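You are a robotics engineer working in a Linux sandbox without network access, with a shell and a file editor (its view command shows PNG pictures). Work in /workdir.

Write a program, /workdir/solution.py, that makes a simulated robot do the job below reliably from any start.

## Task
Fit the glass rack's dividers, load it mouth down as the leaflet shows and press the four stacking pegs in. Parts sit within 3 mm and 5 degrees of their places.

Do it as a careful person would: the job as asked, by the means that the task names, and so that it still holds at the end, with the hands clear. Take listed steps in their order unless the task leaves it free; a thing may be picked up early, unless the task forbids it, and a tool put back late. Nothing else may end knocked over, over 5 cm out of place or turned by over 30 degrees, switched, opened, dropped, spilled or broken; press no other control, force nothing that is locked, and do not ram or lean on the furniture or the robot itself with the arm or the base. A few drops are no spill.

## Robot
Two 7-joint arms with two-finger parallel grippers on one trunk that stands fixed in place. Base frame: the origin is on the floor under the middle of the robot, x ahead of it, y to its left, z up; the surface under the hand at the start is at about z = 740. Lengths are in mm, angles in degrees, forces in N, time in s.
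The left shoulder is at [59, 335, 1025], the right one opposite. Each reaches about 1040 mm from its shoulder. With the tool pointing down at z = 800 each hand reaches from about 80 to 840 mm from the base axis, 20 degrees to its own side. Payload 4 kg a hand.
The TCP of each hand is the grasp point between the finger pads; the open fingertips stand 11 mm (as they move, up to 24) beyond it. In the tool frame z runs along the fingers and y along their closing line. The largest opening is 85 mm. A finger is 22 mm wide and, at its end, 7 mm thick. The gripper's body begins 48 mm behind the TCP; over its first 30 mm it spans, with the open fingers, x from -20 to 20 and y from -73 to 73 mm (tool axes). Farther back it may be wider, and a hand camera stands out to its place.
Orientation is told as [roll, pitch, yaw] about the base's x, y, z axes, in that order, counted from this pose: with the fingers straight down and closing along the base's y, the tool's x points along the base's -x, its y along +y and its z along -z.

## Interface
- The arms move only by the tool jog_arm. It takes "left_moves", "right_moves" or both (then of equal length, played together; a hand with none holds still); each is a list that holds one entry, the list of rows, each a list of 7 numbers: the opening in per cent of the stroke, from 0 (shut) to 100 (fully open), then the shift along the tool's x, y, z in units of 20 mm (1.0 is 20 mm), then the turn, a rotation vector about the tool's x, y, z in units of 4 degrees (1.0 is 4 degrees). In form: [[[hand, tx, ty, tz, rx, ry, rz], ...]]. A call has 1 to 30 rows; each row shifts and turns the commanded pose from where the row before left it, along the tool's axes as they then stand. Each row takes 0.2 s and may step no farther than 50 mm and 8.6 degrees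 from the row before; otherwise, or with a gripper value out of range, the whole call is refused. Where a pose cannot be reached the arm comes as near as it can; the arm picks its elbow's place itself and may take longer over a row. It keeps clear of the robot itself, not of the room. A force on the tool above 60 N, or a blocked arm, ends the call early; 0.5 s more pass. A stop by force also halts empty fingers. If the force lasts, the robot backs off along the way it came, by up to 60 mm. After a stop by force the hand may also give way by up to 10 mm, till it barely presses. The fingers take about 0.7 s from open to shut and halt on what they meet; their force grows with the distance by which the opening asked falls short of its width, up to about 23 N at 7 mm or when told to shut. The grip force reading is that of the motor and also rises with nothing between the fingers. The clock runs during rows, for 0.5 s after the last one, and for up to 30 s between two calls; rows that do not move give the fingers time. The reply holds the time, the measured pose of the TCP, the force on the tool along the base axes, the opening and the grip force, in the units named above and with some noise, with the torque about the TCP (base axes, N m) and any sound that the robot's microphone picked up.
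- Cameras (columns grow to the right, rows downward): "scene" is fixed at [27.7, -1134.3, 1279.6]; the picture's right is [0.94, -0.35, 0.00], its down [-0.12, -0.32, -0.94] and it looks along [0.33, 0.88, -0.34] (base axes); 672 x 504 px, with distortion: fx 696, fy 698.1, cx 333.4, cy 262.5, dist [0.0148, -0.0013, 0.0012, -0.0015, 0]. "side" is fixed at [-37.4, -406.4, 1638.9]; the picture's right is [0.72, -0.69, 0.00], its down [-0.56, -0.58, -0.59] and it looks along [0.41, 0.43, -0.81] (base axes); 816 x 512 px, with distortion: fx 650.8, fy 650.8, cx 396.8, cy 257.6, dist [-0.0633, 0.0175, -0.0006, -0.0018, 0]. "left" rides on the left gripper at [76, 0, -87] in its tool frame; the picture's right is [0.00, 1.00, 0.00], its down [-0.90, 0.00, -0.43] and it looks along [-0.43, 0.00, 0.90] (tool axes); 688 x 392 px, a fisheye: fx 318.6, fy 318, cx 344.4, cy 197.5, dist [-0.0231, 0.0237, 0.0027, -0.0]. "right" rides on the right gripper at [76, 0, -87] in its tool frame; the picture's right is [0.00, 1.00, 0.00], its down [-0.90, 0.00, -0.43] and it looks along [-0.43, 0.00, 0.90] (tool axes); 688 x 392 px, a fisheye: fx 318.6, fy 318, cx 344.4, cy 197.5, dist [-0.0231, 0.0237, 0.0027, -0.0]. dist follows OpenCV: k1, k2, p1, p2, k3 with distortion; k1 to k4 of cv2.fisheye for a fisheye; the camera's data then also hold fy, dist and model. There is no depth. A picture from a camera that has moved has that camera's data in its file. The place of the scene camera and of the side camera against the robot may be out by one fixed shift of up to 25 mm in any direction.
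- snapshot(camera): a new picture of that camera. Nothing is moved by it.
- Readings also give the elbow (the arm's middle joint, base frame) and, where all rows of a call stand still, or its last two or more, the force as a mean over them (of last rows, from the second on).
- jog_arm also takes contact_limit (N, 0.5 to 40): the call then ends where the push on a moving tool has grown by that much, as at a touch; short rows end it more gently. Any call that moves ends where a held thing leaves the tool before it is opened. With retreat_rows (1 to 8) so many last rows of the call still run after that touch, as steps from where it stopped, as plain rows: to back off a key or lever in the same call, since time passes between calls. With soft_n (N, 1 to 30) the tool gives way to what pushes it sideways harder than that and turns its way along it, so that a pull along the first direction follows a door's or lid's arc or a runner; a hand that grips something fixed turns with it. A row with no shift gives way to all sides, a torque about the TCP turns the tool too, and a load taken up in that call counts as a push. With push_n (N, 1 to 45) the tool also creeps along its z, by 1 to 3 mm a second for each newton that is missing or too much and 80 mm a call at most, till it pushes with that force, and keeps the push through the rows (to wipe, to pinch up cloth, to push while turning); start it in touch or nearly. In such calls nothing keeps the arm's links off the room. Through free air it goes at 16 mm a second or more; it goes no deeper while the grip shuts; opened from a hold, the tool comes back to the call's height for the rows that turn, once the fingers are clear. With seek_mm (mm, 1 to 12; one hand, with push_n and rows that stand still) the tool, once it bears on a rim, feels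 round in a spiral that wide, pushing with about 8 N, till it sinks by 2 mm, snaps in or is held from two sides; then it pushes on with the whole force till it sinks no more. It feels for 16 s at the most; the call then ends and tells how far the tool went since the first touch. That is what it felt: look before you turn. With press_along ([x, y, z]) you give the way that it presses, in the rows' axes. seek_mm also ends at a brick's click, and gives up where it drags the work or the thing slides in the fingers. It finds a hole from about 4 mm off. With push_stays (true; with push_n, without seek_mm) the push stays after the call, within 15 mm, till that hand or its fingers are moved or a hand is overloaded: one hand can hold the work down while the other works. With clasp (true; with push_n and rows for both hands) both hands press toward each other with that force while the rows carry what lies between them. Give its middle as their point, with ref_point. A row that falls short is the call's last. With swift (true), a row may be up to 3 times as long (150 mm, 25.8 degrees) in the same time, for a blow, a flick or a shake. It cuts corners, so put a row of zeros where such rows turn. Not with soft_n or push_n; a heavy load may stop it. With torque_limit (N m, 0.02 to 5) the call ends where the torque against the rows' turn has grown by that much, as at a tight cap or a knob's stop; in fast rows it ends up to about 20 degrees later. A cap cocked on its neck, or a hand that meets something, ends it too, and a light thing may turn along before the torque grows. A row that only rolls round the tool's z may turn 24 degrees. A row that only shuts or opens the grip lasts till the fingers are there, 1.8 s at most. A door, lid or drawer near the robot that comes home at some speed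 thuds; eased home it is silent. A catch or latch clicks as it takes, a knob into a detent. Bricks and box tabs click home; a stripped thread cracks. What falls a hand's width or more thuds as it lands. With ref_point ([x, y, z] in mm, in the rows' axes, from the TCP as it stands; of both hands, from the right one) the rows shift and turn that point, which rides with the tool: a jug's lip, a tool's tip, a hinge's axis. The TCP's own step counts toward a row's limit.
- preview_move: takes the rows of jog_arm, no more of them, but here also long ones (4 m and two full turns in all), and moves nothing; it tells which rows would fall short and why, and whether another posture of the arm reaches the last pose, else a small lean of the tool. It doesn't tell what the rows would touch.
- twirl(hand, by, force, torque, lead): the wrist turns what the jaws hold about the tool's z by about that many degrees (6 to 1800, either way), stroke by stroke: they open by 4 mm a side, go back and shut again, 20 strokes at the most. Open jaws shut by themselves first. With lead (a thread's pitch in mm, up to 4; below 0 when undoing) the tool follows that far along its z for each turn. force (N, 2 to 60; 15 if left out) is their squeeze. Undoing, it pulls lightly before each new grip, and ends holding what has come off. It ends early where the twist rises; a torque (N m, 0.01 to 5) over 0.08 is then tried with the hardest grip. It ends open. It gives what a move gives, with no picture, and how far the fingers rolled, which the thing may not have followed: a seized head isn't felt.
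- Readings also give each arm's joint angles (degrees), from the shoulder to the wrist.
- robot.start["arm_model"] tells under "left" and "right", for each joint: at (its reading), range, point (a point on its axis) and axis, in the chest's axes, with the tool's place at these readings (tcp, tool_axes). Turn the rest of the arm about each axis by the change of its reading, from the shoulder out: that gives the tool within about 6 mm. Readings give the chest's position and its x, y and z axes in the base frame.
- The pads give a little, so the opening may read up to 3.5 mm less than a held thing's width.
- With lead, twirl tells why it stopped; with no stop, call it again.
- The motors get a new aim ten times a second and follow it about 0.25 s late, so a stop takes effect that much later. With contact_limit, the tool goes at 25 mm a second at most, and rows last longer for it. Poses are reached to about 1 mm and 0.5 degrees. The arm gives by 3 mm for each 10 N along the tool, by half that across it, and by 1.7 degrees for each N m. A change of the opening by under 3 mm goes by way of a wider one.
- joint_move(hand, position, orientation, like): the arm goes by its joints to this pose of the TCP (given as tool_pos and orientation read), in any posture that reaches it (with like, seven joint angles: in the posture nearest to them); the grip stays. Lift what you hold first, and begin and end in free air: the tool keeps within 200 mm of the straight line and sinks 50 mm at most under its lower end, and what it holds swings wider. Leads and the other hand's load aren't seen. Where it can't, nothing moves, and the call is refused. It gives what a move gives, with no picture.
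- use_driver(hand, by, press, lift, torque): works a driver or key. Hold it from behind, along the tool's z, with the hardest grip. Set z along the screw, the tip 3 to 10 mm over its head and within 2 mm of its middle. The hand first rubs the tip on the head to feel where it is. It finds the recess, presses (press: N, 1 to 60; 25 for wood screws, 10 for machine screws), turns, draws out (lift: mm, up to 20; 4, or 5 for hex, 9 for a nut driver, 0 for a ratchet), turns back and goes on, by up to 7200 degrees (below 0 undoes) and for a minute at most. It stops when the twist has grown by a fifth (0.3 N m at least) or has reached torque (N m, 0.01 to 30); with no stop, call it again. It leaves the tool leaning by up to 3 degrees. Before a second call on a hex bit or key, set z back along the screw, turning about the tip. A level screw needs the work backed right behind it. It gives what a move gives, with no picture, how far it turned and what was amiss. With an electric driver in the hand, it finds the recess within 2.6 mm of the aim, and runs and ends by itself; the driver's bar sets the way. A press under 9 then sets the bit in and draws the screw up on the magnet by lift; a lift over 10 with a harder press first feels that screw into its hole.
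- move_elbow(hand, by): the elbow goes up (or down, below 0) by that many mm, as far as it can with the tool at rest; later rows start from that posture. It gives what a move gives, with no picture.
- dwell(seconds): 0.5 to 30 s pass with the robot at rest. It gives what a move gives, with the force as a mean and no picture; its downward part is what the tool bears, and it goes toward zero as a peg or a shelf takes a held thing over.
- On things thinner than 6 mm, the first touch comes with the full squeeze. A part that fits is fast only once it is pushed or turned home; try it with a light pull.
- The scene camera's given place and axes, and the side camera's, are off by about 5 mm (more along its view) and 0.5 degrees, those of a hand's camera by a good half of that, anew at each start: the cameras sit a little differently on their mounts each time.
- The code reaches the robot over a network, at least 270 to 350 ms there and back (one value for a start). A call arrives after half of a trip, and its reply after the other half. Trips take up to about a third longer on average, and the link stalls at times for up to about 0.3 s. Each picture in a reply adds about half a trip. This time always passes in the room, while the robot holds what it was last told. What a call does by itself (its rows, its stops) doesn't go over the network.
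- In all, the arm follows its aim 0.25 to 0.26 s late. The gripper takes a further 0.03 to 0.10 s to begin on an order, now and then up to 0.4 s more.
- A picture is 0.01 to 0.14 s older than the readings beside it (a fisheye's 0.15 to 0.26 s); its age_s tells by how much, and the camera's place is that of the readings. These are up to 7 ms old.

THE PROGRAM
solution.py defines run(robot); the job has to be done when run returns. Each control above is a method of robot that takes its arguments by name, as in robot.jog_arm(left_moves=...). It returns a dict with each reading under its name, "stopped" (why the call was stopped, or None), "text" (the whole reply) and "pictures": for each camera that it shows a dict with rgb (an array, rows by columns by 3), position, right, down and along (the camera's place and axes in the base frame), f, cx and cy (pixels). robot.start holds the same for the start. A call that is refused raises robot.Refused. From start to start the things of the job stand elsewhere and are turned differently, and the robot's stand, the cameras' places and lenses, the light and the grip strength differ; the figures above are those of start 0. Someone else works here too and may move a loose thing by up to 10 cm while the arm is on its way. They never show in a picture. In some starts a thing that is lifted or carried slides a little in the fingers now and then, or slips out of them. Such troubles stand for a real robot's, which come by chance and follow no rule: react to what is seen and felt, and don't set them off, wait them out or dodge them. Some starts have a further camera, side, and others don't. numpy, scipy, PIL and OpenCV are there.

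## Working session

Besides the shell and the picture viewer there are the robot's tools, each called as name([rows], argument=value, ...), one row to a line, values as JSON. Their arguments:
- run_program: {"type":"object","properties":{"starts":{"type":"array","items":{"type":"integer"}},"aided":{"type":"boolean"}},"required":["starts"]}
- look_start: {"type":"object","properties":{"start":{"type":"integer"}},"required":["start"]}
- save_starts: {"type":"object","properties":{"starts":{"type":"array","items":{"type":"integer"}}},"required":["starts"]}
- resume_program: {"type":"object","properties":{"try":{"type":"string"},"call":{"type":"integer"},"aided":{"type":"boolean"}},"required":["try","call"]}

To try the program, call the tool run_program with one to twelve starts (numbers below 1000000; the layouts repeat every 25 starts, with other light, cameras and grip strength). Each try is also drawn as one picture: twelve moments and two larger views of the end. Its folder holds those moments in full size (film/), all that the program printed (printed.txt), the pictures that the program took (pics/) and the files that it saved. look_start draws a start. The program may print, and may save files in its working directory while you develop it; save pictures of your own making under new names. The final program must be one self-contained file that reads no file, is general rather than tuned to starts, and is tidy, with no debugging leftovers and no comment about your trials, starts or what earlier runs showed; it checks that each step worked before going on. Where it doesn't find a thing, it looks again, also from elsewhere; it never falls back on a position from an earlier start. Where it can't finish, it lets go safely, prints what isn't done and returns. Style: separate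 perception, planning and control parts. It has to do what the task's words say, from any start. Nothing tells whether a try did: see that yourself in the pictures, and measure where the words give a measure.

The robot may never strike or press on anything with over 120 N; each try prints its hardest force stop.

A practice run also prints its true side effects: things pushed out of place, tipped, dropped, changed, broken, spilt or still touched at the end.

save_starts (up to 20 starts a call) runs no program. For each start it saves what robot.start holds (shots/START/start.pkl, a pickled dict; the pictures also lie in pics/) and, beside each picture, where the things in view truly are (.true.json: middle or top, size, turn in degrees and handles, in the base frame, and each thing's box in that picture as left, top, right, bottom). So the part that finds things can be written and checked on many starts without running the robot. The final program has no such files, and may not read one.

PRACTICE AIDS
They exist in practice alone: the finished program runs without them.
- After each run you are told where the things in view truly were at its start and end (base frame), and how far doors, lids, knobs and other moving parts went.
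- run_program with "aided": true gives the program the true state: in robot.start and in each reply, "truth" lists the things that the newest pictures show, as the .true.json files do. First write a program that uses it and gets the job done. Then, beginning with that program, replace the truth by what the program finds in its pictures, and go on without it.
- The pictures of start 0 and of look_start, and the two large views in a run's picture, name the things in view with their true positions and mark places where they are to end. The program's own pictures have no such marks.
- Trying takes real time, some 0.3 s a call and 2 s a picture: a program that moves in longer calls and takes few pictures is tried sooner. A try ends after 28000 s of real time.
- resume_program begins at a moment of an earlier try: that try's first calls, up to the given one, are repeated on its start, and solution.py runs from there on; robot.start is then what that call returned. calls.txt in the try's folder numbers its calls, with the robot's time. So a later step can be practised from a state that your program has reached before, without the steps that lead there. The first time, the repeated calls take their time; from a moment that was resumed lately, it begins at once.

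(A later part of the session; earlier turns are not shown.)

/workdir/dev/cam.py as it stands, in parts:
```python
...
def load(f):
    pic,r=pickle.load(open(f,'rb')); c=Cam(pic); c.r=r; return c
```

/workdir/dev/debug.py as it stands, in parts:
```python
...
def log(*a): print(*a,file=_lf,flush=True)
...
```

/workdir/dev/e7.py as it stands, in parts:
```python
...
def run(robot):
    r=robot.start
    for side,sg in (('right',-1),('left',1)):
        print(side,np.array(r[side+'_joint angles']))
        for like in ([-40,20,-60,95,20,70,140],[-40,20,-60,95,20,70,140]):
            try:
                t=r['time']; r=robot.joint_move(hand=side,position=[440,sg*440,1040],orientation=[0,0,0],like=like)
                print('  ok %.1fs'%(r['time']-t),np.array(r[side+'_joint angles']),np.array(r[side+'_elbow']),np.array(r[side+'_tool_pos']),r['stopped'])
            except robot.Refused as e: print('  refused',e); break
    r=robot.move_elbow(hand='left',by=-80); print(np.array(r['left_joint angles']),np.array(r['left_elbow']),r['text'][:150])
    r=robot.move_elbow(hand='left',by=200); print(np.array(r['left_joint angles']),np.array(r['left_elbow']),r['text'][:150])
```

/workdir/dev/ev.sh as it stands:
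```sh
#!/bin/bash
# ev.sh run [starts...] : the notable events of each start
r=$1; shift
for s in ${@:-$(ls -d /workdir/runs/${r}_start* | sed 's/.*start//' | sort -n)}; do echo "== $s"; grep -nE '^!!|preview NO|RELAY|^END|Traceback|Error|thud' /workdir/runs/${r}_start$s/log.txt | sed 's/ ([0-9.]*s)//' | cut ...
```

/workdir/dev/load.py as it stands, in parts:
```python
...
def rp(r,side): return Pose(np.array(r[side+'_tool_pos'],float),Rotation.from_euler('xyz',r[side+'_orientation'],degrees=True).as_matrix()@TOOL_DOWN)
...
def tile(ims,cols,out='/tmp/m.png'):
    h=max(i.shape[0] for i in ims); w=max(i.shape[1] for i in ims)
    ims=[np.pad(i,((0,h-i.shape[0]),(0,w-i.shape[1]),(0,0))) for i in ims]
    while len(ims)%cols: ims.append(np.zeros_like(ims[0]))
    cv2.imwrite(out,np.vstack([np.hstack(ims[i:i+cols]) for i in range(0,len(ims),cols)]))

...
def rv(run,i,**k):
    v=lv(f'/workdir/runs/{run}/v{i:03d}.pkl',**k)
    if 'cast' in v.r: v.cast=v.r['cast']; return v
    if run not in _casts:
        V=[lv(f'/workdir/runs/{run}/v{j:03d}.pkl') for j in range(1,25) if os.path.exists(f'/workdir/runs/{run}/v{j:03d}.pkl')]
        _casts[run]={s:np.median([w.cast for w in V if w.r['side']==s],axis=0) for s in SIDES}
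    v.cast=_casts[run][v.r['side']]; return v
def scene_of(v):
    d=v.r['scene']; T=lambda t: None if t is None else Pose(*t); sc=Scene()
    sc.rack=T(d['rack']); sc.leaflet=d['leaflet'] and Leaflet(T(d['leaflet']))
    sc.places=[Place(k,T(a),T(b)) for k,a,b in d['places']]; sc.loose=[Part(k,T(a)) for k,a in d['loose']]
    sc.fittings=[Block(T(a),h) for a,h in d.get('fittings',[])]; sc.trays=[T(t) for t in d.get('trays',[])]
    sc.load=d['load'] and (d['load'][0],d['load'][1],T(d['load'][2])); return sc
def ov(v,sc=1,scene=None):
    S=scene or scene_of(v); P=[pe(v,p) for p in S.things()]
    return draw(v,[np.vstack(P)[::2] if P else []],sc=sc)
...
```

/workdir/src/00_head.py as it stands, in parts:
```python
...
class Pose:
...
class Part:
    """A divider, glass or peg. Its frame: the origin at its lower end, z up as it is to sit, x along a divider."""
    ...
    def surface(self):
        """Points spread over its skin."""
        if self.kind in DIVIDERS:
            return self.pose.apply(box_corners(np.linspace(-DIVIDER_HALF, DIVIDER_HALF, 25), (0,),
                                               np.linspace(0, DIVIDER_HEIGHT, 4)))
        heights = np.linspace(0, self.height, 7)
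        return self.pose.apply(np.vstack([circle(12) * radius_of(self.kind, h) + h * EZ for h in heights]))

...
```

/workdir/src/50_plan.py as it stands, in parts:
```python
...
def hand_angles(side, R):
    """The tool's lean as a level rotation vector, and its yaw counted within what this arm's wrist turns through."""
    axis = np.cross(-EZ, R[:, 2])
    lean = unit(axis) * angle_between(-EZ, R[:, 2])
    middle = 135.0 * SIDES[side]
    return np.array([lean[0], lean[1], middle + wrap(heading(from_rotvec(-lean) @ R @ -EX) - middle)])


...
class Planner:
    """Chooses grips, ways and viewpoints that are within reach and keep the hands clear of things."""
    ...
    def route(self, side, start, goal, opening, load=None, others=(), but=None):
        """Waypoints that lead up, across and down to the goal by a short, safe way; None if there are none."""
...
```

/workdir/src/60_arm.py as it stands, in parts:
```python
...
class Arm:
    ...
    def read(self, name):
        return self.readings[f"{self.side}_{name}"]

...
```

View /workdir/runs/015_start104/film.png

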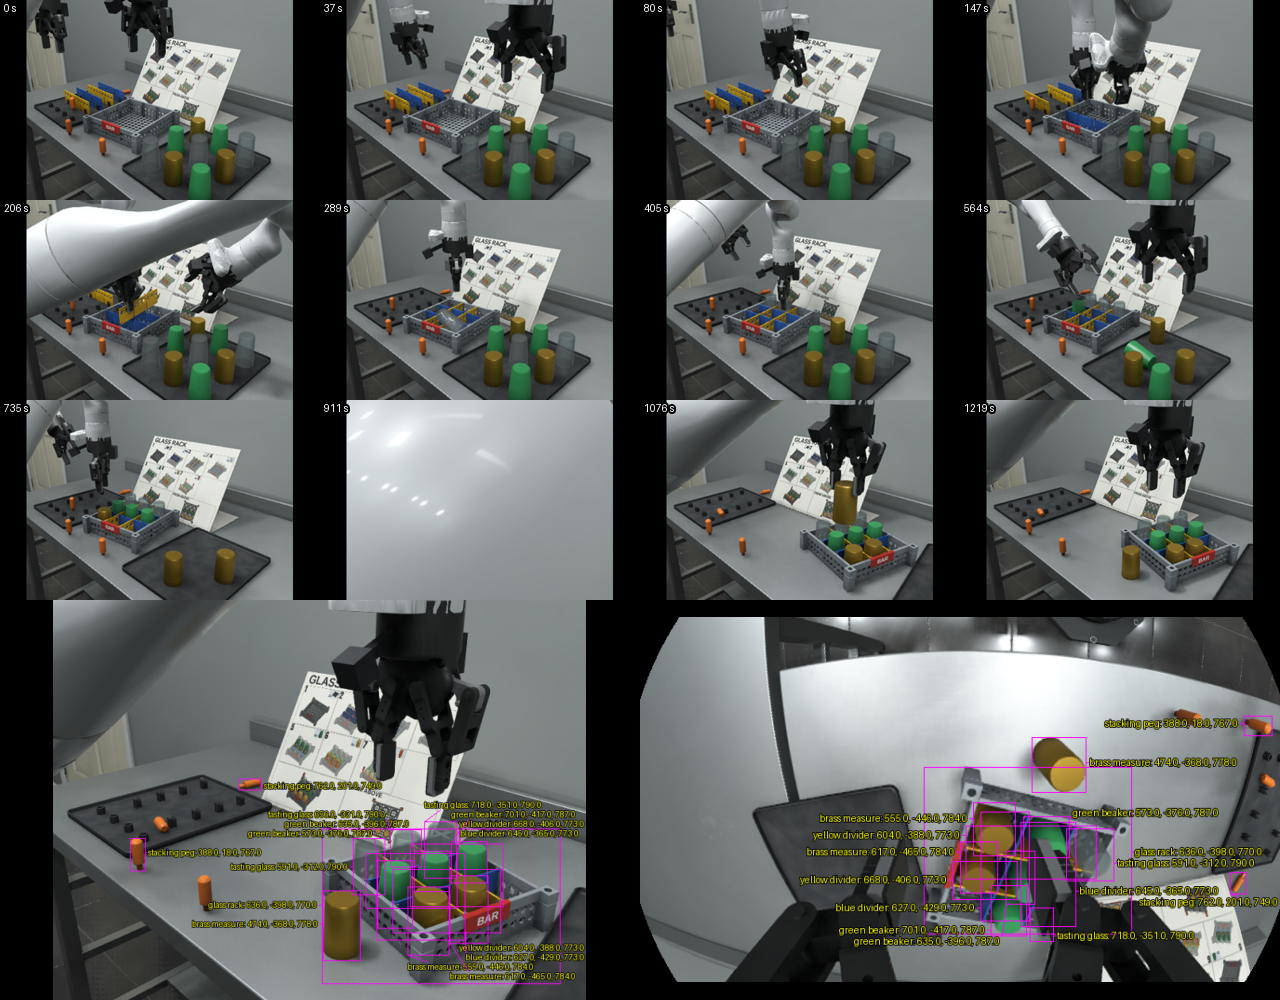

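```bash
cd /workdir; cat > /tmp/a.py <<'E'
exec(open('/workdir/dev/load.py').read())
run='015_start104'
ims=[]
for i in (122,123,124,125,126,127):
    v=rv(run,i); im=ov(v,sc=0.66); cv2.putText(im,str(i),(4,16),0,.6,(0,255,255)); ims.append(im); print(i,v.r['side'],v.r['left_elbow'],v.r['left_joint angles'],v.r['time'])
tile(ims,3)
v=rv(run,124); S=scene_of(v); P=Planner(S,pickle.load(open('/workdir/shots/4/start.pkl','rb')))
start=rp(rv(run,124).r,'left'); start=Pose(np.array([483,186.5,776.7]),start.R); goal=rp(rv(run,125).r,'left')
S5=scene_of(rv(run,125)); ih=S5.load[2]
P.scene=S5
way=P.route('left',start,goal,47,Part('brass',ih).surface())
for w in way: print(w.p,hand_angles('left',w.R))
E
python3 /tmp/a.py
```

```text
122 left [381.8, 331.7, 1294.4] [0.3, 50.1, -8.2, 62.0, -10.9, 92.7, -34.9] 922.5
123 left [323.2, 193.4, 1321.0] [28.5, 45.4, -24.1, 90.6, 44.3, 74.6, 35.4] 942.3
124 left [341.1, 188.8, 1302.1] [27.5, 48.9, -21.7, 94.7, 48.2, 68.6, 32.8] 944.3
125 left [139.7, -63.5, 1151.2] [79.6, 72.0, 16.2, 55.4, 72.4, 28.0, -109.8] 965.3
126 right [139.7, -63.5, 1151.2] [79.6, 72.0, 16.2, 55.4, 72.4, 28.0, -109.8] 965.3
127 right [430.1, 498.3, 1138.7] [-22.6, 75.4, -97.9, 78.4, 48.5, 69.1, 134.7] 985.4
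[483.  186.5 826.7] [32.05 -7.9  71.83]
[ 477.8 -430.   814.3] [-30.43 -51.71 149.81]
[ 477.8 -430.   814.3] [-30.43 -51.71 149.81]
```

View /tmp/m.png

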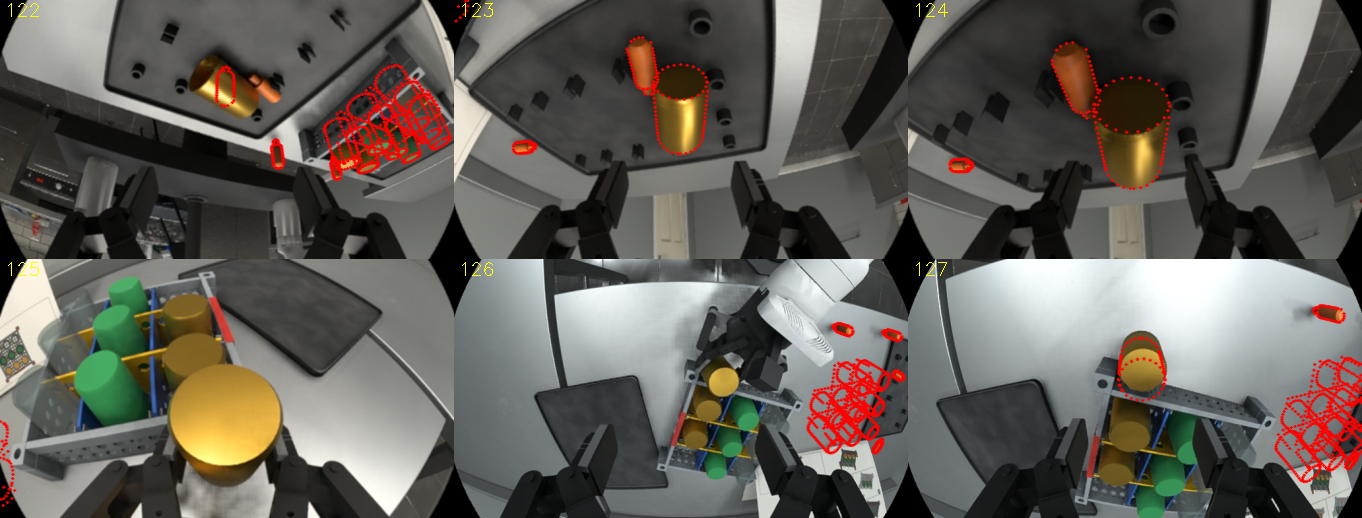

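```bash
cd /workdir; W=175 N=200 dev/ev.sh 015 102 | grep -vE "no route|untwist|preview|EXAMINED" | head -56
```

```text
== 102
171:!! LOST clear [ 407.1 -164.2  788.3]
172:!! FOUND clear [ 428.5 -171.   788.3] tilt 0 fit 0.74
173:!! SETBACK in fetch : the tasting glass is no longer under the hand
187:!! FORCED DROP row 11 [524.7  -6.  898.8]
189:!! SETBACK in put_in : the tasting glass slipped out of the fingers
203:!! TUMBLED clear [515.5  32.6 814.3] ax[-1. 87. 50.] x[-53.  42. -74.] fit 0.65
341:!! FORCED DROP row 7 [ 528.4 -188.5  877.4]
343:!! SETBACK in put_in : the green beaker slipped out of the fingers
353:!! TUMBLED green [ 536.  -192.   785.7] ax[ -0.   0. 100.] x[-20. -98.   0.] fit 0.95
395:!! FORCED DROP row 10 [ 452.  -211.3  917.7]
397:!! SETBACK in put_in : the green beaker slipped out of the fingers
407:!! TUMBLED green [ 483.3 -214.1  768.3] ax[92. 39. -9.] x[-38.  92.  10.] fit 0.99
411:RELAY PLAN right green at [ 483.3 -214.1  768.1] tilt 95 cost 45.8 skew 0 open 66 tool [ 503.8 -206.3  776.1] [   3.2    6.8 -157. ] end [502.1 338.2 806.3] [  45.   -77.9
441:!! LOST green [510.7 343.2 785.1]
442:!! FOUND green [514.2 350.5 767.5] tilt 96 fit 1.00
443:!! SETBACK in fetch : the green beaker or its neighbours are not where they were
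530:!! FORCED DROP row 11 [437.8 -83.  897.3]
532:!! SETBACK in put_in : the brass measure slipped out of the fingers
542:!! TUMBLED brass [ 390.8 -167.7  783.1] ax[  -2.   -1. -100.] x[  -6. -100.    1.] fit 0.66
547:RELAY PLAN right brass at [ 390.8 -167.7  783. ] tilt 179 cost 71.1 skew 0 open 66 tool [ 398.  -172.2  769.9] [ 29.9  52.7 -30.7] end [ 499.6 -221.4  775.1] [ -24.5   14.
571:RELAY PLAN right brass at [ 506.3 -209.9  766.8] tilt 92 cost 27.6 skew 0 open 66 tool [ 517.9 -230.   774.8] [ 27.5  15.9 -60. ] end [502.1 343.2 805. ] [  0. -60.   0.]
654:!! LOST peg [436.  464.2 753.9]
655:!! FOUND peg [439.6 482.5 749.9] tilt 86 fit 0.91
656:!! SETBACK in fetch : the stacking peg or its neighbours are not where they were
671:!! SETBACK in fetch : the fingers did not close on the stacking peg
688:!! SETBACK in fetch : the fingers did not close on the stacking peg
705:!! SETBACK in fetch : the fingers did not close on the stacking peg
723:!! SETBACK in fetch : the fingers did not close on the stacking peg
742:!! SETBACK in fetch : the fingers did not close on the stacking peg
761:!! SETBACK in fetch : the fingers did not close on the stacking peg
783:!! SETBACK in fetch : the fingers did not close on the stacking peg
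803:!! SETBACK in fetch : the fingers did not close on the stacking peg
825:!! SETBACK in fetch : the fingers did not close on the stacking peg
1027:!! SETBACK in put_in : the tasting glass met something on its way in
1043:     #1000 l t1782.5 n25 [ 444.7  476.3 1029.3] e [-0.3 -1.2 -0.7] [0. 0. 0.] F [ 0.2 -0.1 -2.2] w 44.1    {'heard': 'crash, thud'}
1053:!! SETBACK in sight : the rack is not to be seen where it was
1094:!! SETBACK in put_in : the tasting glass met something on its way in
1116:!! SETBACK in put_in : the tasting glass met something on its way in
1135:!! SETBACK in put_in : the tasting glass met something on its way in
1155:!! SETBACK in put_in : the tasting glass met something on its way in
1176:!! SETBACK in put_in : the tasting glass met something on its way in
1200:!! SETBACK in put_in : the tasting glass met something on its way in
1224:!! SETBACK in put_in : the tasting glass slipped out of the fingers
1239:!! TUMBLED clear [576.2  82.8 812.6] ax[ -4.  79. -61.] x[ 79. -35. -51.] fit 0.56
1242:!! LOST clear [601.5  13.3 790.5]
1254:!! TUMBLED clear [569.9 103.9 819.1] ax[-20. -59.  78.] x[-77.  59.  25.] fit 0.30
1271:!! TUMBLED clear [778.8 728.9 772.7] ax[-21.  90.  39.] x[ -5. -41.  91.] fit 0.23
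1275:RELAY PLAN left clear at [577.9  82.6 813.9] tilt 126 cost 95.9 skew 0 open 56 tool [579.1  68.2 835. ] [-5.6  7.3 85.3] end [ 457.6 -228.8  777.2] [ 16.6 -25.1  64.5]
1302:RELAY PLAN right clear at [ 471.3 -209.6  767.4] tilt 93 cost 68.9 skew 0 open 66 tool [ 456.5 -235.2  774.3] [  29.   -16.7 -300. ] end [401.1 557.8 813. ] [  42.4  -42.
1335:END 15
```

```bash
cd /workdir; f=runs/015_start102/log.txt; sed -n 203,340p $f | grep -E "PLAN|MEASURE|EXAM|HELD|INHAND" | cut -c1-175; echo ...; sed -n 657,689p $f | grep -vE "look" | cut -c1-195
```

```text
!! EXAMINED [ 507.3 -248.3  788. ] t0 f0.88 | [ 605.3 -331.9  788.3] t0 f0.64 | [515.6  32.6 814.4] t60 f0.64 (2.5s)
PLAN left clear at [515.6  32.6 814.4] tilt 60 cost 52.1 skew 0 open 66 tool [517.7  53.6 836. ] [ -1.3  14.2 279.1] end [575.8 -50.1 819. ] [ 43.  -41.9 225.8] (7.1s)
HELD clear w 45.1 in hand [-58.2   0.   44.6] ax[ 86   0 -50] yaw-28.2 (7.5s)
  INHAND clear [-57.1   0.   44.8] ax[ 86   0 -51] yaw-27.7 fit 0.47 (0.4s)
MEASURE clear [66. 66.] err [ 0.4 -0.   0.1] fit 0.60 d [-0.4  0.2 -0. ] (0.2s)
PLAN right clear at [ 507.3 -248.3  788. ] tilt 0 cost 13.2 skew 0 open 66 tool [ 507.3 -248.3  822. ] [ -0.  -0. -45.] end [580.8  21.8 824. ] [  0.   -0.  -29.4] (2.7s)
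HELD clear w 44.7 in hand [-0.2 -0.1 78.8] ax[   0    0 -100] yaw134.9 (3.2s)
  INHAND clear [-0.3 -0.4 78.1] ax[   1    0 -100] yaw134.9 fit 0.66 (0.2s)
MEASURE clear [66.  0.] err [0.6 0.7 0.5] fit 0.52 d [-0.3  0.5  0.7] (0.2s)
PLAN right clear at [ 606.5 -332.5  788.2] tilt 0 cost 11.3 skew 0 open 66 tool [ 606.5 -332.5  822.2] [ -0.   0. -30.] end [582.2 -44.1 824. ] [  0.   -0.  -29.4] (1.4s)
HELD clear w 45.1 in hand [ 0.5  0.1 78.3] ax[  -1    0 -100] yaw149.6 (1.9s)
  INHAND clear [ 1.1  0.3 77.5] ax[  -1    0 -100] yaw149.6 fit 0.68 (0.2s)
MEASURE clear [ 66. -66.] err [1.1 1.4 0.2] fit 0.56 d [-1.1  0.1  1.4] (0.2s)
PLAN right green at [ 507.4 -164.7  785.4] tilt 0 cost 8.7 skew 0 open 66 tool [ 507.4 -164.7  822.2] [  0.   0. -30.] end [514.8  87.5 824. ] [  0.   -0.  -29.5] (3.4s)
HELD green w 44.2 in hand [ 0.2  0.1 77.6] ax[   0    0 -100] yaw149.9 (3.8s)
  INHAND green [ 0.3  0.5 77.1] ax[   1   -1 -100] yaw149.9 fit 0.86 (0.1s)
MEASURE green [ 0. 66.] err [1.1 0.3 0. ] fit 0.82 d [0.7 0.8 0.3] (0.1s)
PLAN right green at [ 606.8 -249.4  785.1] tilt 0 cost 11.5 skew 0 open 66 tool [ 606.8 -249.4  821.9] [ -0.   0. -30.] end [515.3  21.  824. ] [  0.   -0.  -29.4] (2.1s)
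HELD green w 44.4 in hand [ 0.1  0.1 78.2] ax[  -1    0 -100] yaw150.0 (2.4s)
...
     #630 l t1087.5 n4 [471.1 415.4 899.5] e [-0.1 -0.9 -0.5] [ 25.  19. -24.] F [-0.2  0.2 -0.1] w 48.3    
     #632 r t1098.8 n10 [ 619.4 -231.5  957.7] e [ 0.2 -0.6 -0.8] [ 41.  -7. -10.] F [-0.4 -0.2 -0.8] w 85.4    
PLAN left peg at [439.6 482.5 749.9] tilt 86 cost 87.2 skew 0 open 40 tool [456.4 483.6 770.2] [-1.7 26.3  3.9] end [630.3 -31.9 831.9] [ 31.7 -51.   31.8] (9.3s)
     #635 l t1103.9 n12 [497.4 485.7 850.6] e [ 1.2 -0.5 -0.2] [-2. 26.  4.] F [ 0.1 -0.1 -0.5] w 40.5    
  recheck p[-0.5 -2.3  0.2]:0.89 (0.1s)
     #637 l t1106.0 n3 [474.3 482.8 805.7] e [ 0.1 -0.6 -2.4] [-2. 26.  5.] F [-0.5 -0.5  0.8] w 40.5    
     #639 l t1107.8 n2 [472.1 484.7 810.4] e [-0.7  0.8  0.3] [-2. 25.  5.] F [ 0.5  0.1 -0.1] w 40.5    
     #640 l t1109.0 n2 [473.8 483.5 808.9] e [0.6 0.5 0.4] [-2. 25.  5.] F [ 0.7 -0.3 -0.2] w 40.5    
     #641 l t1110.2 n2 [471.8 483.4 808.5] e [-0.7  0.1  0. ] [-3. 24.  6.] F [ 0.1 -0.2  0.4] w 40.5    
     #642 l t1113.2 n10 [455.4 483.1 771.6] e [-0.   1.2  0.9] [-2. 25.  5.] F [ 0.   0.1 -0.4] w 40.5  {'contact_limit': 4.0} stopped in row 10 (left hand): the force on the tool changed by as m
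     #643 l t1114.5 n2 [455.9 482.7 771.3] e [0.9 0.7 0.6] [-2. 25.  5.] F [1.  3.6 0.7] w 40.7    
     #644 l t1120.5 n2 [454.7 482.2 771.9] e [-0.3  0.2  1.2] [-1. 25.  4.] F [-0.8  3.1  1.9] w 21.7    
!! SETBACK in fetch : the fingers did not close on the stacking peg
     #645 l t1121.9 n2 [455.3 481.7 771. ] e [ 0.3 -0.3  0.3] [-2. 25.  5.] F [-0.6  0.3  0.2] w 31.9    
     #646 l t1124.0 n6 [455.9 481.9 861. ] e [0.6 0.2 0. ] [-2. 25.  5.] F [-0.6 -0.1 -0.1] w 31.9    
     #648 l t1127.0 n9 [ 446.5  475.6 1030.8] e [ 1.5 -1.9  0.8] [ 0. -0. -0.] F [ 0.7  0.7 -0.3] w 31.9    
!! untwist left -> [ 445.2  477.9 1029.7] [-68.  44. -90.  90.  44.  90. 158.] (0.0s)
     #651 r t1131.7 n12 [ 443.3 -424.4 1028.7] e [-1.7 -2.  -1.3] [0. 0. 0.] F [-0.1  1.2  0.7] w 85.4    
!! untwist right -> [ 445.2 -422.1 1030.4] [-61.  29. -73.  93.  28.  79. 165.] (0.0s)
     #654 r t1143.9 n18 [ 610.2 -278.1  945.3] e [-1.5  0.9 -0.6] [ 55.   8. -45.] F [ 0.  -0.5 -1. ] w 85.4    
PLAN left peg at [438.7 480.5 750.1] tilt 85 cost 64.7 skew 0 open 40 tool [455.  482.  770.7] [-2.2 25.1  5.2] end [633.5 -35.8 831.9] [ 43.8 -41.   46.8] (6.7s)
     #657 l t1148.8 n10 [491.9 485.  852.6] e [-1.2 -0.3  0.5] [-2. 25.  5.] F [0.1 0.6 0. ] w 40.0    
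  recheck p[-0.8 -6.   0.1]:0.87 (0.1s)
     #659 l t1150.8 n3 [471.3 474.5 809.4] e [-0.4 -1.   0.3] [-1. 25.  2.] F [0.2 0.5 0.2] w 40.0    
     #661 l t1152.7 n2 [471.8 476.  810.3] e [-0.5  0.   0.5] [-1. 25.  2.] F [-0.2  0.9 -0.3] w 40.0    
     #662 l t1155.5 n10 [454.2 474.6 771.5] e [-0.6 -0.4  0.1] [-0. 25.  2.] F [-0.2  0.4  0.4] w 40.0  {'contact_limit': 4.0}  
     #663 l t1161.5 n2 [454.  476.8 772.3] e [-0.5  2.   0.8] [-0. 25.  2.] F [-1.   2.9  1.5] w 21.3    
!! SETBACK in fetch : the fingers did not close on the stacking peg
     #664 l t1163.0 n2 [454.3 475.2 771.3] e [-0.2  0.4 -0.2] [-0. 25.  1.] F [-0.7 -0.4 -0.3] w 31.2    
```

```bash
cd /workdir; f=runs/015_start102/log.txt; sed -n 960,1054p $f | grep -vE "look|slid|rack \[|MEASURE (peg|blue|yellow|green|brass).*fit (0.[6-9]|1)" | cut -c1-185 | head -60
```

```text
     #939 l t1685.1 n13 [ 443.3  476.7 1031.5] e [-1.7 -0.9  1.5] [ 0. -0.  0.] F [ 0.   0.6 -1.6] w 85.0    
     #941 r t1689.5 n16 [541.4  23.2 988.4] e [-1.3  0.5  3.6] [-0.  0. -0.] F [ 0.4  0.2 -0.6] w 85.2    
MEASURE clear [66. 66.] err [1.6 0.4 0.2] fit 0.64 d [-1.5 -0.5  0.4] (0.2s)
MEASURE clear [66.  0.] err [2.7 1.1 0.4] fit 0.59 d [ 0.3 -2.7  1.1] (0.1s)
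MEASURE clear [ 66. -66.] err [5.4 1.9 0.2] fit 0.53 d [-3.  -4.4  1.9] (0.1s)
MEASURE brass [-66.   0.] err [0.6 1.1 1.1] fit 0.54 d [ 0.3 -0.6  1.1] (0.1s)
MEASURE peg [-108. -108.] err [0.5 0.2 0.7] fit 0.57 d [-0.4 -0.2  0.2] (0.0s)
     #944 l t1695.4 n13 [538.  284.2 904.8] e [ 0.3 -1.5  0.2] [-39. -14.  20.] F [ 0.2  0.7 -1.2] w 85.0    
     #947 r t1699.5 n11 [ 612.  -124.7  904. ] e [ 1.7  1.4 -0.7] [42.  0.  0.] F [ 0.4 -0.3  0.1] w 85.2    
     #950 r t1704.0 n14 [ 444.  -422.5 1030.2] e [-1.  -0.   0.2] [ 0. -0.  0.] F [-1.  -0.3 -0.2] w 85.2    
     #952 l t1707.7 n12 [620.5  94.9 915.6] e [-0.2 -1.  -0.8] [ 0.  0. 30.] F [ 0.5 -0.1 -0.2] w 85.0    
MEASURE clear [66.  0.] err [2.6 1.  0.1] fit 0.57 d [-0.1 -2.6  1. ] (0.3s)
     #955 l t1712.5 n13 [576.  227.1 905. ] e [ 0.3 -0.6  0.4] [-41.  -7.  10.] F [-0.1  0.2 -1.3] w 85.0    
     #958 r t1716.7 n12 [ 574.9 -189.9  904.1] e [-0.8  0.6 -0.6] [ 41.  -7. -10.] F [-0.3  1.  -0.7] w 85.2    
     #961 l t1720.8 n12 [ 444.9  475.5 1030.8] e [-0.1 -2.   0.8] [0. 0. 0.] F [ 0.7 -0.5 -0.1] w 85.0    
     #963 r t1724.7 n13 [624.6   6.4 916. ] e [ 1.9 -0.9 -0.5] [  0.   0. -30.] F [ 0.2  0.  -0.5] w 85.2    
MEASURE clear [ 66. -66.] err [3.  0.3 1.1] fit 0.35 d [-1.  -2.8  0.3] (0.3s)
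     #966 r t1735.1 n13 [ 576.2 -191.7  978.6] e [ 0.4 -1.1  1.9] [ 41.  -7. -10.] F [0.  0.5 0.3] w 85.2    
PLAN left clear at [601.  82. 791.] tilt 0 cost 28.2 skew 0 open 66 tool [601.   82.1 825. ] [-0.1  0.1 31.8] end [603.2  18.5 824. ] [ 0.  -0.  61.7] (6.0s)
     #969 l t1739.9 n15 [601.9  83.4 914.8] e [ 0.8  1.2 -0.1] [-0. -0. 32.] F [-1.2 -0.4  0.1] w 66.6    
  recheck c[-0.2  0.1 -0.8]:0.66 c[-0.8 -2.3  0.1]:0.51 (0.2s)
     #971 l t1742.0 n3 [600.9  82.5 866.2] e [0.  0.3 0.1] [-0.  0. 32.] F [-0.3  0.   0.3] w 66.6    
     #973 l t1745.5 n10 [600.   82.5 822.6] e [-1.1  0.3 -1.6] [ 0.  0. 32.] F [ 0.6 -0.8 -0.4] w 66.6  {'contact_limit': 4.0}  
     #974 l t1746.7 n2 [601.7  81.8 824.3] e [ 0.  -0.3 -0.9] [ 0.  0. 32.] F [ 0.   0.1 -0.5] w 66.6    
     #975 l t1748.3 n2 [601.8  81.8 824.3] e [ 0.1 -0.2 -0.6] [-0.  0. 32.] F [0.2 0.4 0.6] w 44.1    
HELD clear w 44.1 in hand [ 0.4 -0.  78. ] ax[   0    0 -100] yaw-150.2 (6.5s)
     #978 l t1754.1 n19 [603.7  18.6 897.1] e [ 0.4 -0.2  1.1] [-0. -0. 76.] F [ 0.3 -0.5 -0.9] w 44.1    
  INHAND clear [-0.7  0.3 77.4] ax[   1    0 -100] yaw-150.2 fit 0.55 (0.5s)
     #981 l t1757.0 n2 [603.9  17.1 889.3] e [ 1.2 -1.2  5. ] [-1. -0. 77.] F [-0.1  0.6  7. ] w 44.1    
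     #982 l t1758.2 n2 [603.   17.3 889. ] e [ 1.5 -2.1  9.6] [-1. -0. 77.] F [ 0.6 -1.1 10.2] w 44.1    
     #983 l t1759.4 n2 [603.1  17.5 888.8] e [ 1.6 -1.9  9.4] [-1. -0. 77.] F [ 0.9 -0.8  9.8] w 44.1    
     #984 l t1760.8 n13 [603.8  17.7 883.2] e [ 2.7 -2.5 60.3] [-1. -0. 77.] F [0.3 0.6 0.2] w 44.1  {'contact_limit': 4.0} stopped in row 3 (left hand): the force on the tool changed b
     #985 l t1762.1 n12 [603.6  17.6 883.1] e [ 0.9 -0.7 50.8] [-1. -1. 77.] F [-0.3  0.1  0.6] w 44.1  {'contact_limit': 4.0} stopped in row 2 (left hand): the force on the tool change
     #986 l t1763.9 n5 [603.3  19.1 921. ] e [0.6 0.8 0.7] [-0.  0. 77.] F [-0.1 -0.8 -2.2] w 44.1    
  INHAND clear [-0.5  0.9 77. ] ax[   0   -1 -100] yaw-150.2 fit 0.64 (0.6s)
!! SETBACK in put_in : the tasting glass met something on its way in
     #991 l t1769.4 n9 [602.3  18.5 895.4] e [-0.4  0.1  0.5] [-0. -0. 77.] F [-0.6  0.4 -2.3] w 44.1    
  INHAND clear [ 1.5  1.6 76.5] ax[  -2   -2 -100] yaw-150.2 fit 0.72 (0.2s)
     #994 l t1771.9 n2 [603.   18.8 883. ] e [ 0.2 -0.1 -0.5] [ 1. -2. 76.] F [ 0.4 -0.1 -2.3] w 44.1    
     #995 l t1773.2 n12 [603.2  18.7 883. ] e [ 0.5 -0.2 51.2] [ 1. -2. 76.] F [-0.5  0.2  0.6] w 44.1  {'contact_limit': 4.0} stopped in row 2 (left hand): the force on the tool change
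     #996 l t1775.0 n5 [603.1  19.6 919.7] e [0.3 0.7 0.2] [ 1. -2. 77.] F [ 0.4 -0.4 -2.2] w 44.1    
  INHAND clear [ 1.6  1.6 76.7] ax[  -2   -3 -100] yaw-150.2 fit 0.73 (0.2s)
!! SETBACK in put_in : the tasting glass met something on its way in
     #1000 l t1782.5 n25 [ 444.7  476.3 1029.3] e [-0.3 -1.2 -0.7] [0. 0. 0.] F [ 0.2 -0.1 -2.2] w 44.1    {'heard': 'crash, thud'}
     #1002 r t1786.1 n12 [ 444.2 -424.7 1032.1] e [-0.8 -2.2  2.1] [-0. -0.  0.] F [ 0.   0.1 -0.3] w 85.2    
!! untwist right -> [ 444.6 -422.5 1030. ] [-63.  33. -79.  93.  33.  82. 160.] (0.0s)
     #1006 r t1792.0 n15 [ 560.1 -198.2  957. ] e [ 0.1 -0.4  0.4] [ 48.  -3. -32.] F [ 0.9  0.7 -0.2] w 85.2    
     #1008 l t1798.0 n24 [602.3  18.5 893.7] e [-0.5 -0.8 -0.9] [-0. -2. 62.] F [-3.2 -0.7 -1.4] w 44.1    
!! SETBACK in sight : the rack is not to be seen where it was
     #1012 l t1806.1 n26 [ 443.8  476.1 1029.5] e [-1.2 -1.4 -0.5] [-0. -0.  0.] F [ 0.2 -0.1 -0.2] w 44.1    
```

```bash
cd /workdir; cat > dev/rk.py <<'E'
import sys,re,glob
for f in sorted(glob.glob(f'/workdir/runs/{sys.argv[1]}_start{sys.argv[2] if len(sys.argv)>2 else "*"}/log.txt')):
    last=None; out=[]
    for n,l in enumerate(open(f),1):
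        m=re.match(r'\s+rack \[\s*([-\d.]+)\s+([-\d.]+)\s*\] ([-\d.]+) share ([\d.]+)',l)
        if m and float(m[4])>0.72:
            p=[float(m[i]) for i in (1,2,3)]
            if last and (abs(p[0]-last[0])+abs(p[1]-last[1])>5 or abs(p[2]-last[2])>2): out.append(f'L{last[3]}-{n}:({p[0]-last[0]:.0f},{p[1]-last[1]:.0f},{p[2]-last[2]:.0f}deg)')
            last=p+[n]
    print(f.split('/')[-2],*out)
E
python3 dev/rk.py 015; python3 dev/rk.py 013;  python3 dev/rk.py 012
```

```text
015_start100
015_start101 L221-334:(-5,42,-10deg)
015_start102 L381-467:(19,62,1deg) L1039-1063:(-21,16,0deg) L1184-1196:(4,-5,-1deg)
015_start103
015_start104
015_start105
015_start106
015_start107
013_start75
013_start76
013_start77
013_start78
013_start79
013_start80
013_start81
013_start82
013_start83
013_start84
013_start85
013_start86
012_start50
012_start51
012_start52
012_start53
012_start54
012_start55
012_start56
012_start57
012_start58
012_start59
012_start60
012_start61
```

```bash
cd /workdir; sed -n 411,445p runs/015_start102/log.txt | grep -vE "slid|recheck" | cut -c1-200 | sed -n '1p;9,24p'; echo; sed -n 215,336p runs/015_start101/log.txt | grep -E "^!!|PLAN|HELD|n[12][0-9] |n30|rack" | grep -v untwist| cut -c1-185 | head -44
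```

```text
RELAY PLAN right green at [ 483.3 -214.1  768.1] tilt 95 cost 45.8 skew 0 open 66 tool [ 503.8 -206.3  776.1] [   3.2    6.8 -157. ] end [502.1 338.2 806.3] [  45.   -77.9 -150. ] (6.5s)
     #406 r t682.1 n2 [ 503.9 -206.8  776.2] e [ 0.5 -0.4  0.5] [   3.    7. -157.] F [-1.   0.9  0. ] w 66.5    
     #407 r t683.7 n2 [ 504.  -206.8  776.1] e [ 0.4 -0.3  0.2] [   3.    7. -157.] F [ 0.4  0.1 -0.3] w 45.2    
HELD green w 45.2 in hand [-62.3   0.    9.7] ax[100   0   1] yaw-90.0 (6.9s)
     #409 l t689.3 n22 [ 445.   457.4 1029.7] e [ 0.   0.3 -0.3] [-0. -0. -0.] F [-0.1  0.6  0.7] w 85.4    
     #412 r t697.1 n29 [503.6 337.3 845.8] e [ 1.7 -0.9 -0.4] [  45.  -78. -150.] F [ 0.4  0.2 -0.2] w 44.0 TW[ 85.  78.  25.  80. -56. -57.   4.]   
     look v096 right [503.6 337.3 845.8] call 413
     look v097 left [ 444.9  457.4 1029.6] call 414
  INHAND green [-72.2  -0.1   9.8] ax[100   0   0] yaw-90.0 fit 0.21 (0.2s)
     #415 r t700.0 n4 [502.4 338.1 821.3] e [ 0.5 -0.1  0.1] [  45.  -78. -150.] F [ 0.   0.4 -0.7] w 44.0 TW[ 85.  81.  25.  78. -57. -58.   3.]   
     #416 r t701.6 n6 [503.3 337.9 814.1] e [ 1.8 -0.3 12.9] [  45.  -78. -150.] F [ 1.5 -0.4 -0.6] w 44.0 TW[ 85.  82.  25.  77. -57. -58.   3.] {'contact_limit': 2.5} stopped in row 4 (right hand): 
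     #417 r t702.9 n4 [503.2 338.3 814. ] e [ 1.3  0.1 12.8] [  45.  -78. -150.] F [ 0.2 -0.5  0.8] w 44.0 TW[ 85.  82.  25.  77. -57. -58.   3.] {'contact_limit': 2.5} stopped in row 2 (right hand): 
     #418 r t704.3 n2 [502.  338.8 814.2] e [-1.2  0.5  0.2] [  45.  -78. -150.] F [-0.5 -0.1 -0.2] w 51.5 TW[ 85.  82.  25.  77. -57. -58.   4.]   
     #419 r t707.0 n9 [502.9 338.5 905.2] e [0.2 0.  1.1] [  45.  -78. -150.] F [-0.6  0.4 -0.6] w 51.5 TW[ 86.  71.  26.  84. -54. -55.   6.]   
     #421 r t715.5 n30 [ 442.4 -442.9 1029. ] e [-2.6  0.  -1. ] [ 0. -0. -0.] F [-0.4 -0.5  0. ] w 51.5    
     #422 r t717.2 n4 [ 443.9 -443.2 1028.8] e [-1.1 -0.3 -1.2] [ 0. -0. -0.] F [-0.5 -0.4 -0.2] w 51.5    
     #424 r t722.9 n15 [ 473.  -261.6  953.3] e [-0.1 -0.4 -0.4] [ 48.  -3. -32.] F [-0.4  0.  -0.8] w 85.1    

  rack [560.4   0.5] 0.40 share 0.93 (0.0s)
PLAN right clear at [ 546.2 -278.   788. ] tilt 0 cost 15.2 skew 0 open 66 tool [ 546.2 -278.   822. ] [ -0.   0. -30.] end [626.9 -65.1 824. ] [  0.   -0.  -29.6] (2.1s)
     #226 r t380.7 n12 [ 544.  -279.6  909.5] e [-2.3 -1.5 -2.5] [  0.  -0. -30.] F [-0.1  0.9 -0.5] w 66.7    
     #232 r t389.2 n10 [ 546.2 -278.2  822.7] e [ 0.6 -0.4  0.2] [ -0.   0. -30.] F [0.3 0.4 0.3] w 66.7  {'contact_limit': 4.0}  
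HELD clear w 45.3 in hand [-0.5 -0.  78.4] ax[  -1    0 -100] yaw150.0 (2.7s)
!! FORCED DROP row 8 [ 571.7 -206.3  924.1]
!! SETBACK in put_in : the tasting glass slipped out of the fingers
     #240 l t401.7 n14 [ 445.9  447.8 1028.5] e [ 0.9 -2.4 -1.5] [-0. -0.  0.] F [-0.5 -0.2  0. ] w 85.1    
     #248 r t415.0 n29 [ 634.  -226.7  924.9] e [-1.  -0.7  0.7] [  -0.   15. -180.] F [ 0.7 -0.3 -0.5] w 85.2    
     #251 r t420.8 n20 [ 609.  -291.2  912.5] e [-0.7 -0.9  0.1] [  30.   -0. -270.] F [ 0.4 -0.6  0.8] w 85.2    
!! TUMBLED clear [ 607.2 -225.5  767. ] ax[ 85. -52.  -7.] x[  9.  28. -96.] fit 0.80 (2.2s)
!! EXAMINED [ 644.9 -362.7  788.2] t0 f0.83 | [ 607.2 -225.5  767.1] t94 f0.81 (2.6s)
!! LOST green [ 645.8 -279.3  785.1]
!! FOUND green [ 657.5 -303.1  785.5] tilt 0 fit 0.97
     #254 l t434.6 n17 [556.9 -68.3 953.7] e [ 2.1 -1.6 -0.5] [-42.   0.  -0.] F [-0.4  0.5 -0.9] w 85.1    
RELAY PLAN right clear at [ 607.2 -225.5  767.2] tilt 94 cost 103.8 skew 0 open 56 tool [ 587.8 -217.   777.8] [   7.7  -18.4 -214. ] end [ 524.4 -277.4  778.4] [   0.   -11.5 -180. ] (
     #257 r t439.5 n16 [ 558.5 -228.8  864.5] e [-1.  -0.   2.2] [   8.  -18. -214.] F [-0.4  0.2 -0.3] w 55.9    
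     #261 r t445.1 n10 [ 588.1 -215.8  778.4] e [ 0.4  0.8 -0.3] [   7.  -19. -214.] F [ 0.4 -0.5 -0.9] w 55.9  {'contact_limit': 4.0}  
HELD clear w 48.9 in hand [-24.4  -0.    4.3] ax[97  0 26] yaw179.5 (10.0s)
     #265 l t452.9 n17 [ 442.8  449.6 1028.8] e [-2.2 -0.6 -1.2] [-0. -0.  0.] F [0.  0.2 0.1] w 85.1    
     #268 r t461.5 n26 [ 558.  -262.6  818.3] e [-0.1 -1.9 -0.6] [  -3.   19. -297.] F [ 0.   0.2 -0.6] w 48.9    
     #276 l t477.8 n20 [280.3 671.9 950.5] e [-2.2 -0.9 -0.1] [-35. -33.  72.] F [0.2 0.8 0.6] w 85.1 TW[-119.   68.  -81.   87.   18.   79.  151.]   
RELAY PLAN right clear at [ 545.3 -277.4  767.4] tilt 93 cost 45.5 skew 0 open 66 tool [ 535.3 -300.   775.6] [  10.4   11.3 -299.5] end [447.5 527.6 808. ] [  63.6  -63.6 -135. ] (2.7s
     #285 r t488.9 n10 [ 532.5 -300.8  776.8] e [-1.4 -1.3  0.8] [  10.   11. -299.] F [ 0.1 -0.5  0.8] w 66.0  {'contact_limit': 4.0}  
HELD clear w 44.1 in hand [-67.9   0.1   9. ] ax[100   0   0] yaw-94.4 (3.2s)
     #289 l t497.4 n20 [ 445.6  448.1 1030.4] e [ 0.6 -2.1  0.4] [-0. -0.  0.] F [ 0.3 -0.3 -0.4] w 85.1    
     #292 r t505.8 n30 [520.5 117.9 854.9] e [1.4 0.9 3. ] [  16.  -60. -186.] F [ 3.3 -3.   4.3] w 44.1 TW[ 96.  62.  52. 112. -29. -19. -56.]   
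     #293 r t510.2 n12 [509.6 311.8 850.3] e [-2.5  0.7 -1.6] [  23.  -87. -165.] F [ 0.6 -0.4 -0.7] w 44.1 TW[ 95.  84.  42.  70. -95. -46.  23.]   
     #301 r t528.2 n30 [ 447.1 -425.7 1028.4] e [ 0.  -0.3  2.5] [ 1. -3. -5.] F [ 0.4  0.4 -0.4] w 52.0    
     #304 r t535.7 n13 [ 597.8 -142.6  975.4] e [-0.9 -0.4 -1.2] [ 41.  -7. -10.] F [-0.3  0.   0.2] w 84.3    
PLAN left clear at [520.8 313.5 788. ] tilt 0 cost 21.3 skew 0 open 66 tool [520.8 313.5 822. ] [ 0. -0. 30.] end [626.   66.9 824. ] [ 0.  -0.   0.4] (1.9s)
     #307 l t539.5 n10 [521.  314.6 912.7] e [0.2 1.1 0.7] [ 0.  0. 30.] F [ 0.3  0.2 -0.1] w 66.4    
!! LOST clear [520.8 313.5 788. ]
!! FOUND clear [525.5 314.5 767.8] tilt 94 fit 0.97
!! SETBACK in fetch : the tasting glass or its neighbours are not where they were
     #310 l t543.6 n10 [ 444.   450.8 1031. ] e [-1.   0.6  1. ] [-0.  0.  0.] F [-0.1  1.2 -0.2] w 66.4    
     #313 r t548.4 n13 [ 442.7 -450.8 1030.3] e [-2.3 -0.9  0.3] [ 0. -0. -0.] F [-1.2 -0.1 -0.5] w 84.3    
     #316 r t554.9 n14 [ 622.4 -150.8  957.4] e [1.1 2.9 0.9] [ 48.   5. -22.] F [ 0.   0.2 -0.6] w 84.3    
PLAN left clear at [525.5 314.5 767.8] tilt 94 cost 90.8 skew 0 open 66 tool [551.8 321.3 775.7] [ -4.7  18.1 194.5] end [619.1  73.7 816.6] [-52.7 -53.4 135.4] (1.7s)
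     #319 l t562.8 n30 [579.2 328.5 861.9] e [-0.6 -0.   1. ] [ -5.  18. 194.] F [0.2 0.  0.3] w 66.4    
     #327 l t573.1 n10 [550.1 321.6 774. ] e [-0.9 -0.1 -2. ] [ -4.  18. 194.] F [ 0.  -0.8 -0.4] w 66.4  {'contact_limit': 4.0}  
HELD clear w 44.3 in hand [-66.1   0.3  28. ] ax[ 97  -1 -26] yaw-179.9 (2.1s)
     #332 l t584.1 n30 [616.6  74.5 890.6] e [-2.   0.6  1.4] [-53. -53. 135.] F [ 0.1  0.7 -0.3] w 44.3 TW[-24.  65. -45. 124.  28. -51.  37.]   
  rack [559.6   0.9] 0.02 share 0.07 (0.0s)
```

```bash
cd /workdir; cat > /tmp/a.py <<'E'
import re,glob,numpy as np,collections
C=collections.Counter()
for f in glob.glob('/workdir/runs/01[235]_start*/log.txt'):
    for l in open(f):
        m=re.match(r'(RELAY )?PLAN \w+ (\w+) at .* tilt (\d+) .* tool \[.*?\] \[(.*?)\] end \[.*?\] \[(.*?)\]',l)
        if m and m[2]=='peg':
            a,b=[np.hypot(*np.array(m[i].split(),float)[:2]) for i in (4,5)]
            C[(bool(m[1]),int(m[3])>45,int(round(a/15)*15),int(round(b/15)*15))]+=1
for k in sorted(C): print(k,C[k])
E
python3 /tmp/a.py; cat /tmp/p.py | head -40; W=150 N=60 dev/ev.sh 015 106 | grep -vE "no route|untwist|preview" | head -16
```

```text
(False, False, 0, 0) 85
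(False, False, 15, 15) 10
(False, False, 30, 30) 5
(False, False, 45, 45) 3
(False, True, 0, 90) 1
(False, True, 15, 75) 2
(False, True, 15, 90) 1
(False, True, 30, 60) 15
(True, True, 30, 30) 1
(True, True, 45, 0) 1
exec(open('/workdir/dev/load.py').read())
# plan every peg of every layout offline, with the glasses seated
def setup(s):
    st=pickle.load(open(f'shots/{s%25}/start.pkl','rb'))
    S=pickle.load(open(f'/tmp/sc{s}.pkl','rb'))
    S.stands=[p.pose.p for p in S.loose if p.kind in GLASSES]
    S.loose=[p for p in S.loose if p.kind=='peg']
    for pl in S.places:
        pl.filled=pl.pose if pl.kind!='peg' else None
    P=Planner(S,st); hands={sd:Pose(np.array([445,450*SIDES[sd],1030.]),TOOL_DOWN) for sd in SIDES}
    T=[S.rack@pl.pose for pl in S.places if pl.kind=='peg']
    return S,P,hands,T
if __name__=='__main__':
 for s in [int(a) for a in sys.argv[1:]]:
    S,P,hands,T=setup(s)
    print('==',s,'rack',S.rack.p[:2].round(),'leaflet',S.leaflet.pose.p[:2].round(),'trays',[t.p[:2].round() for t in S.trays])
    for part in S.loose:
        t=time.time(); F=P.fetches(part,T,hands); t1=time.time()-t
        if not F:
            so=P.stopovers(part,T,hands); F=P.fetches(part,so,hands); print('   relay',len(so),'axis',part.axis,'%.1f'%(time.time()-t),end='')
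            if not F: print('  ',part.middle.round(),round(part.tilt),'NONE'); continue
        f=F[0]; t=time.time(); r1=P.route(f.side,hands[f.side],backed(f.tool,90),f.opening); r2=P.route(f.side,f.tool,raised(f.end,30),f.opening,Part('peg',f.grip.inverse()).surface(),(),part)
        print('  ',part.middle.round(),round(part.tilt),f.side,'c%.0f o%.0f sk%d'%(f.cost,f.opening,f.skew),hand_angles(f.side,f.tool.R).round(),hand_angles(f.side,f.end.R).round(),r1 and len(r1),r2 and len(r2),'%.1f %.1f'%(t1,time.time()-t))
== 106
179:!! FORCED DROP row 10 [493.2 -53.8 897.5]
181:!! SETBACK in put_in : the tasting glass slipped out of the fingers
192:!! TUMBLED clear [535.9 -39.9 805.3] ax[ 71. -34.  62.] x[ 64.  67. -36.] fit 0.38
193:!! EXAMINED [ 504.4 -245.   788.6] t0 f0.74 | [ 604.1 -327.6  788.2] t0 f0.66
207:!! TUMBLED clear [537.2 -42.4 804.4] ax[ 69. -28.  67.] x[-46.  55.  70.] fit 0.38
208:!! EXAMINED [ 504.4 -245.   788.6] t0 f0.74 | [ 604.1 -327.6  788.2] t0 f0.66
222:!! TUMBLED clear [534.2 -39.5 817. ] ax[ 83. -45.  33.] x[ 55.  73. -40.] fit 0.51
223:!! EXAMINED [ 504.4 -245.   788.6] t0 f0.74 | [ 604.1 -327.6  788.2] t0 f0.66 | [534.2 -38.3 818. ] t70 f0.69
298:!! FORCED DROP row 9 [ 599.8 -219.1  934.4]
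300:!! SETBACK in put_in : the tasting glass slipped out of the fingers
311:!! TUMBLED clear [ 602.6 -240.6  837. ] ax[ -0.   1. 100.] x[-64. -77.   1.] fit 0.75
312:!! EXAMINED 
314:!! FOUND clear [432.6 -79.2 784. ] tilt 0 fit 0.60
315:!! SETBACK in choose_fetch : no tasting glass was found where a hand can take it
325:!! FOUND clear [ 655.8 -294.9  788. ] tilt 0 fit 0.59
```

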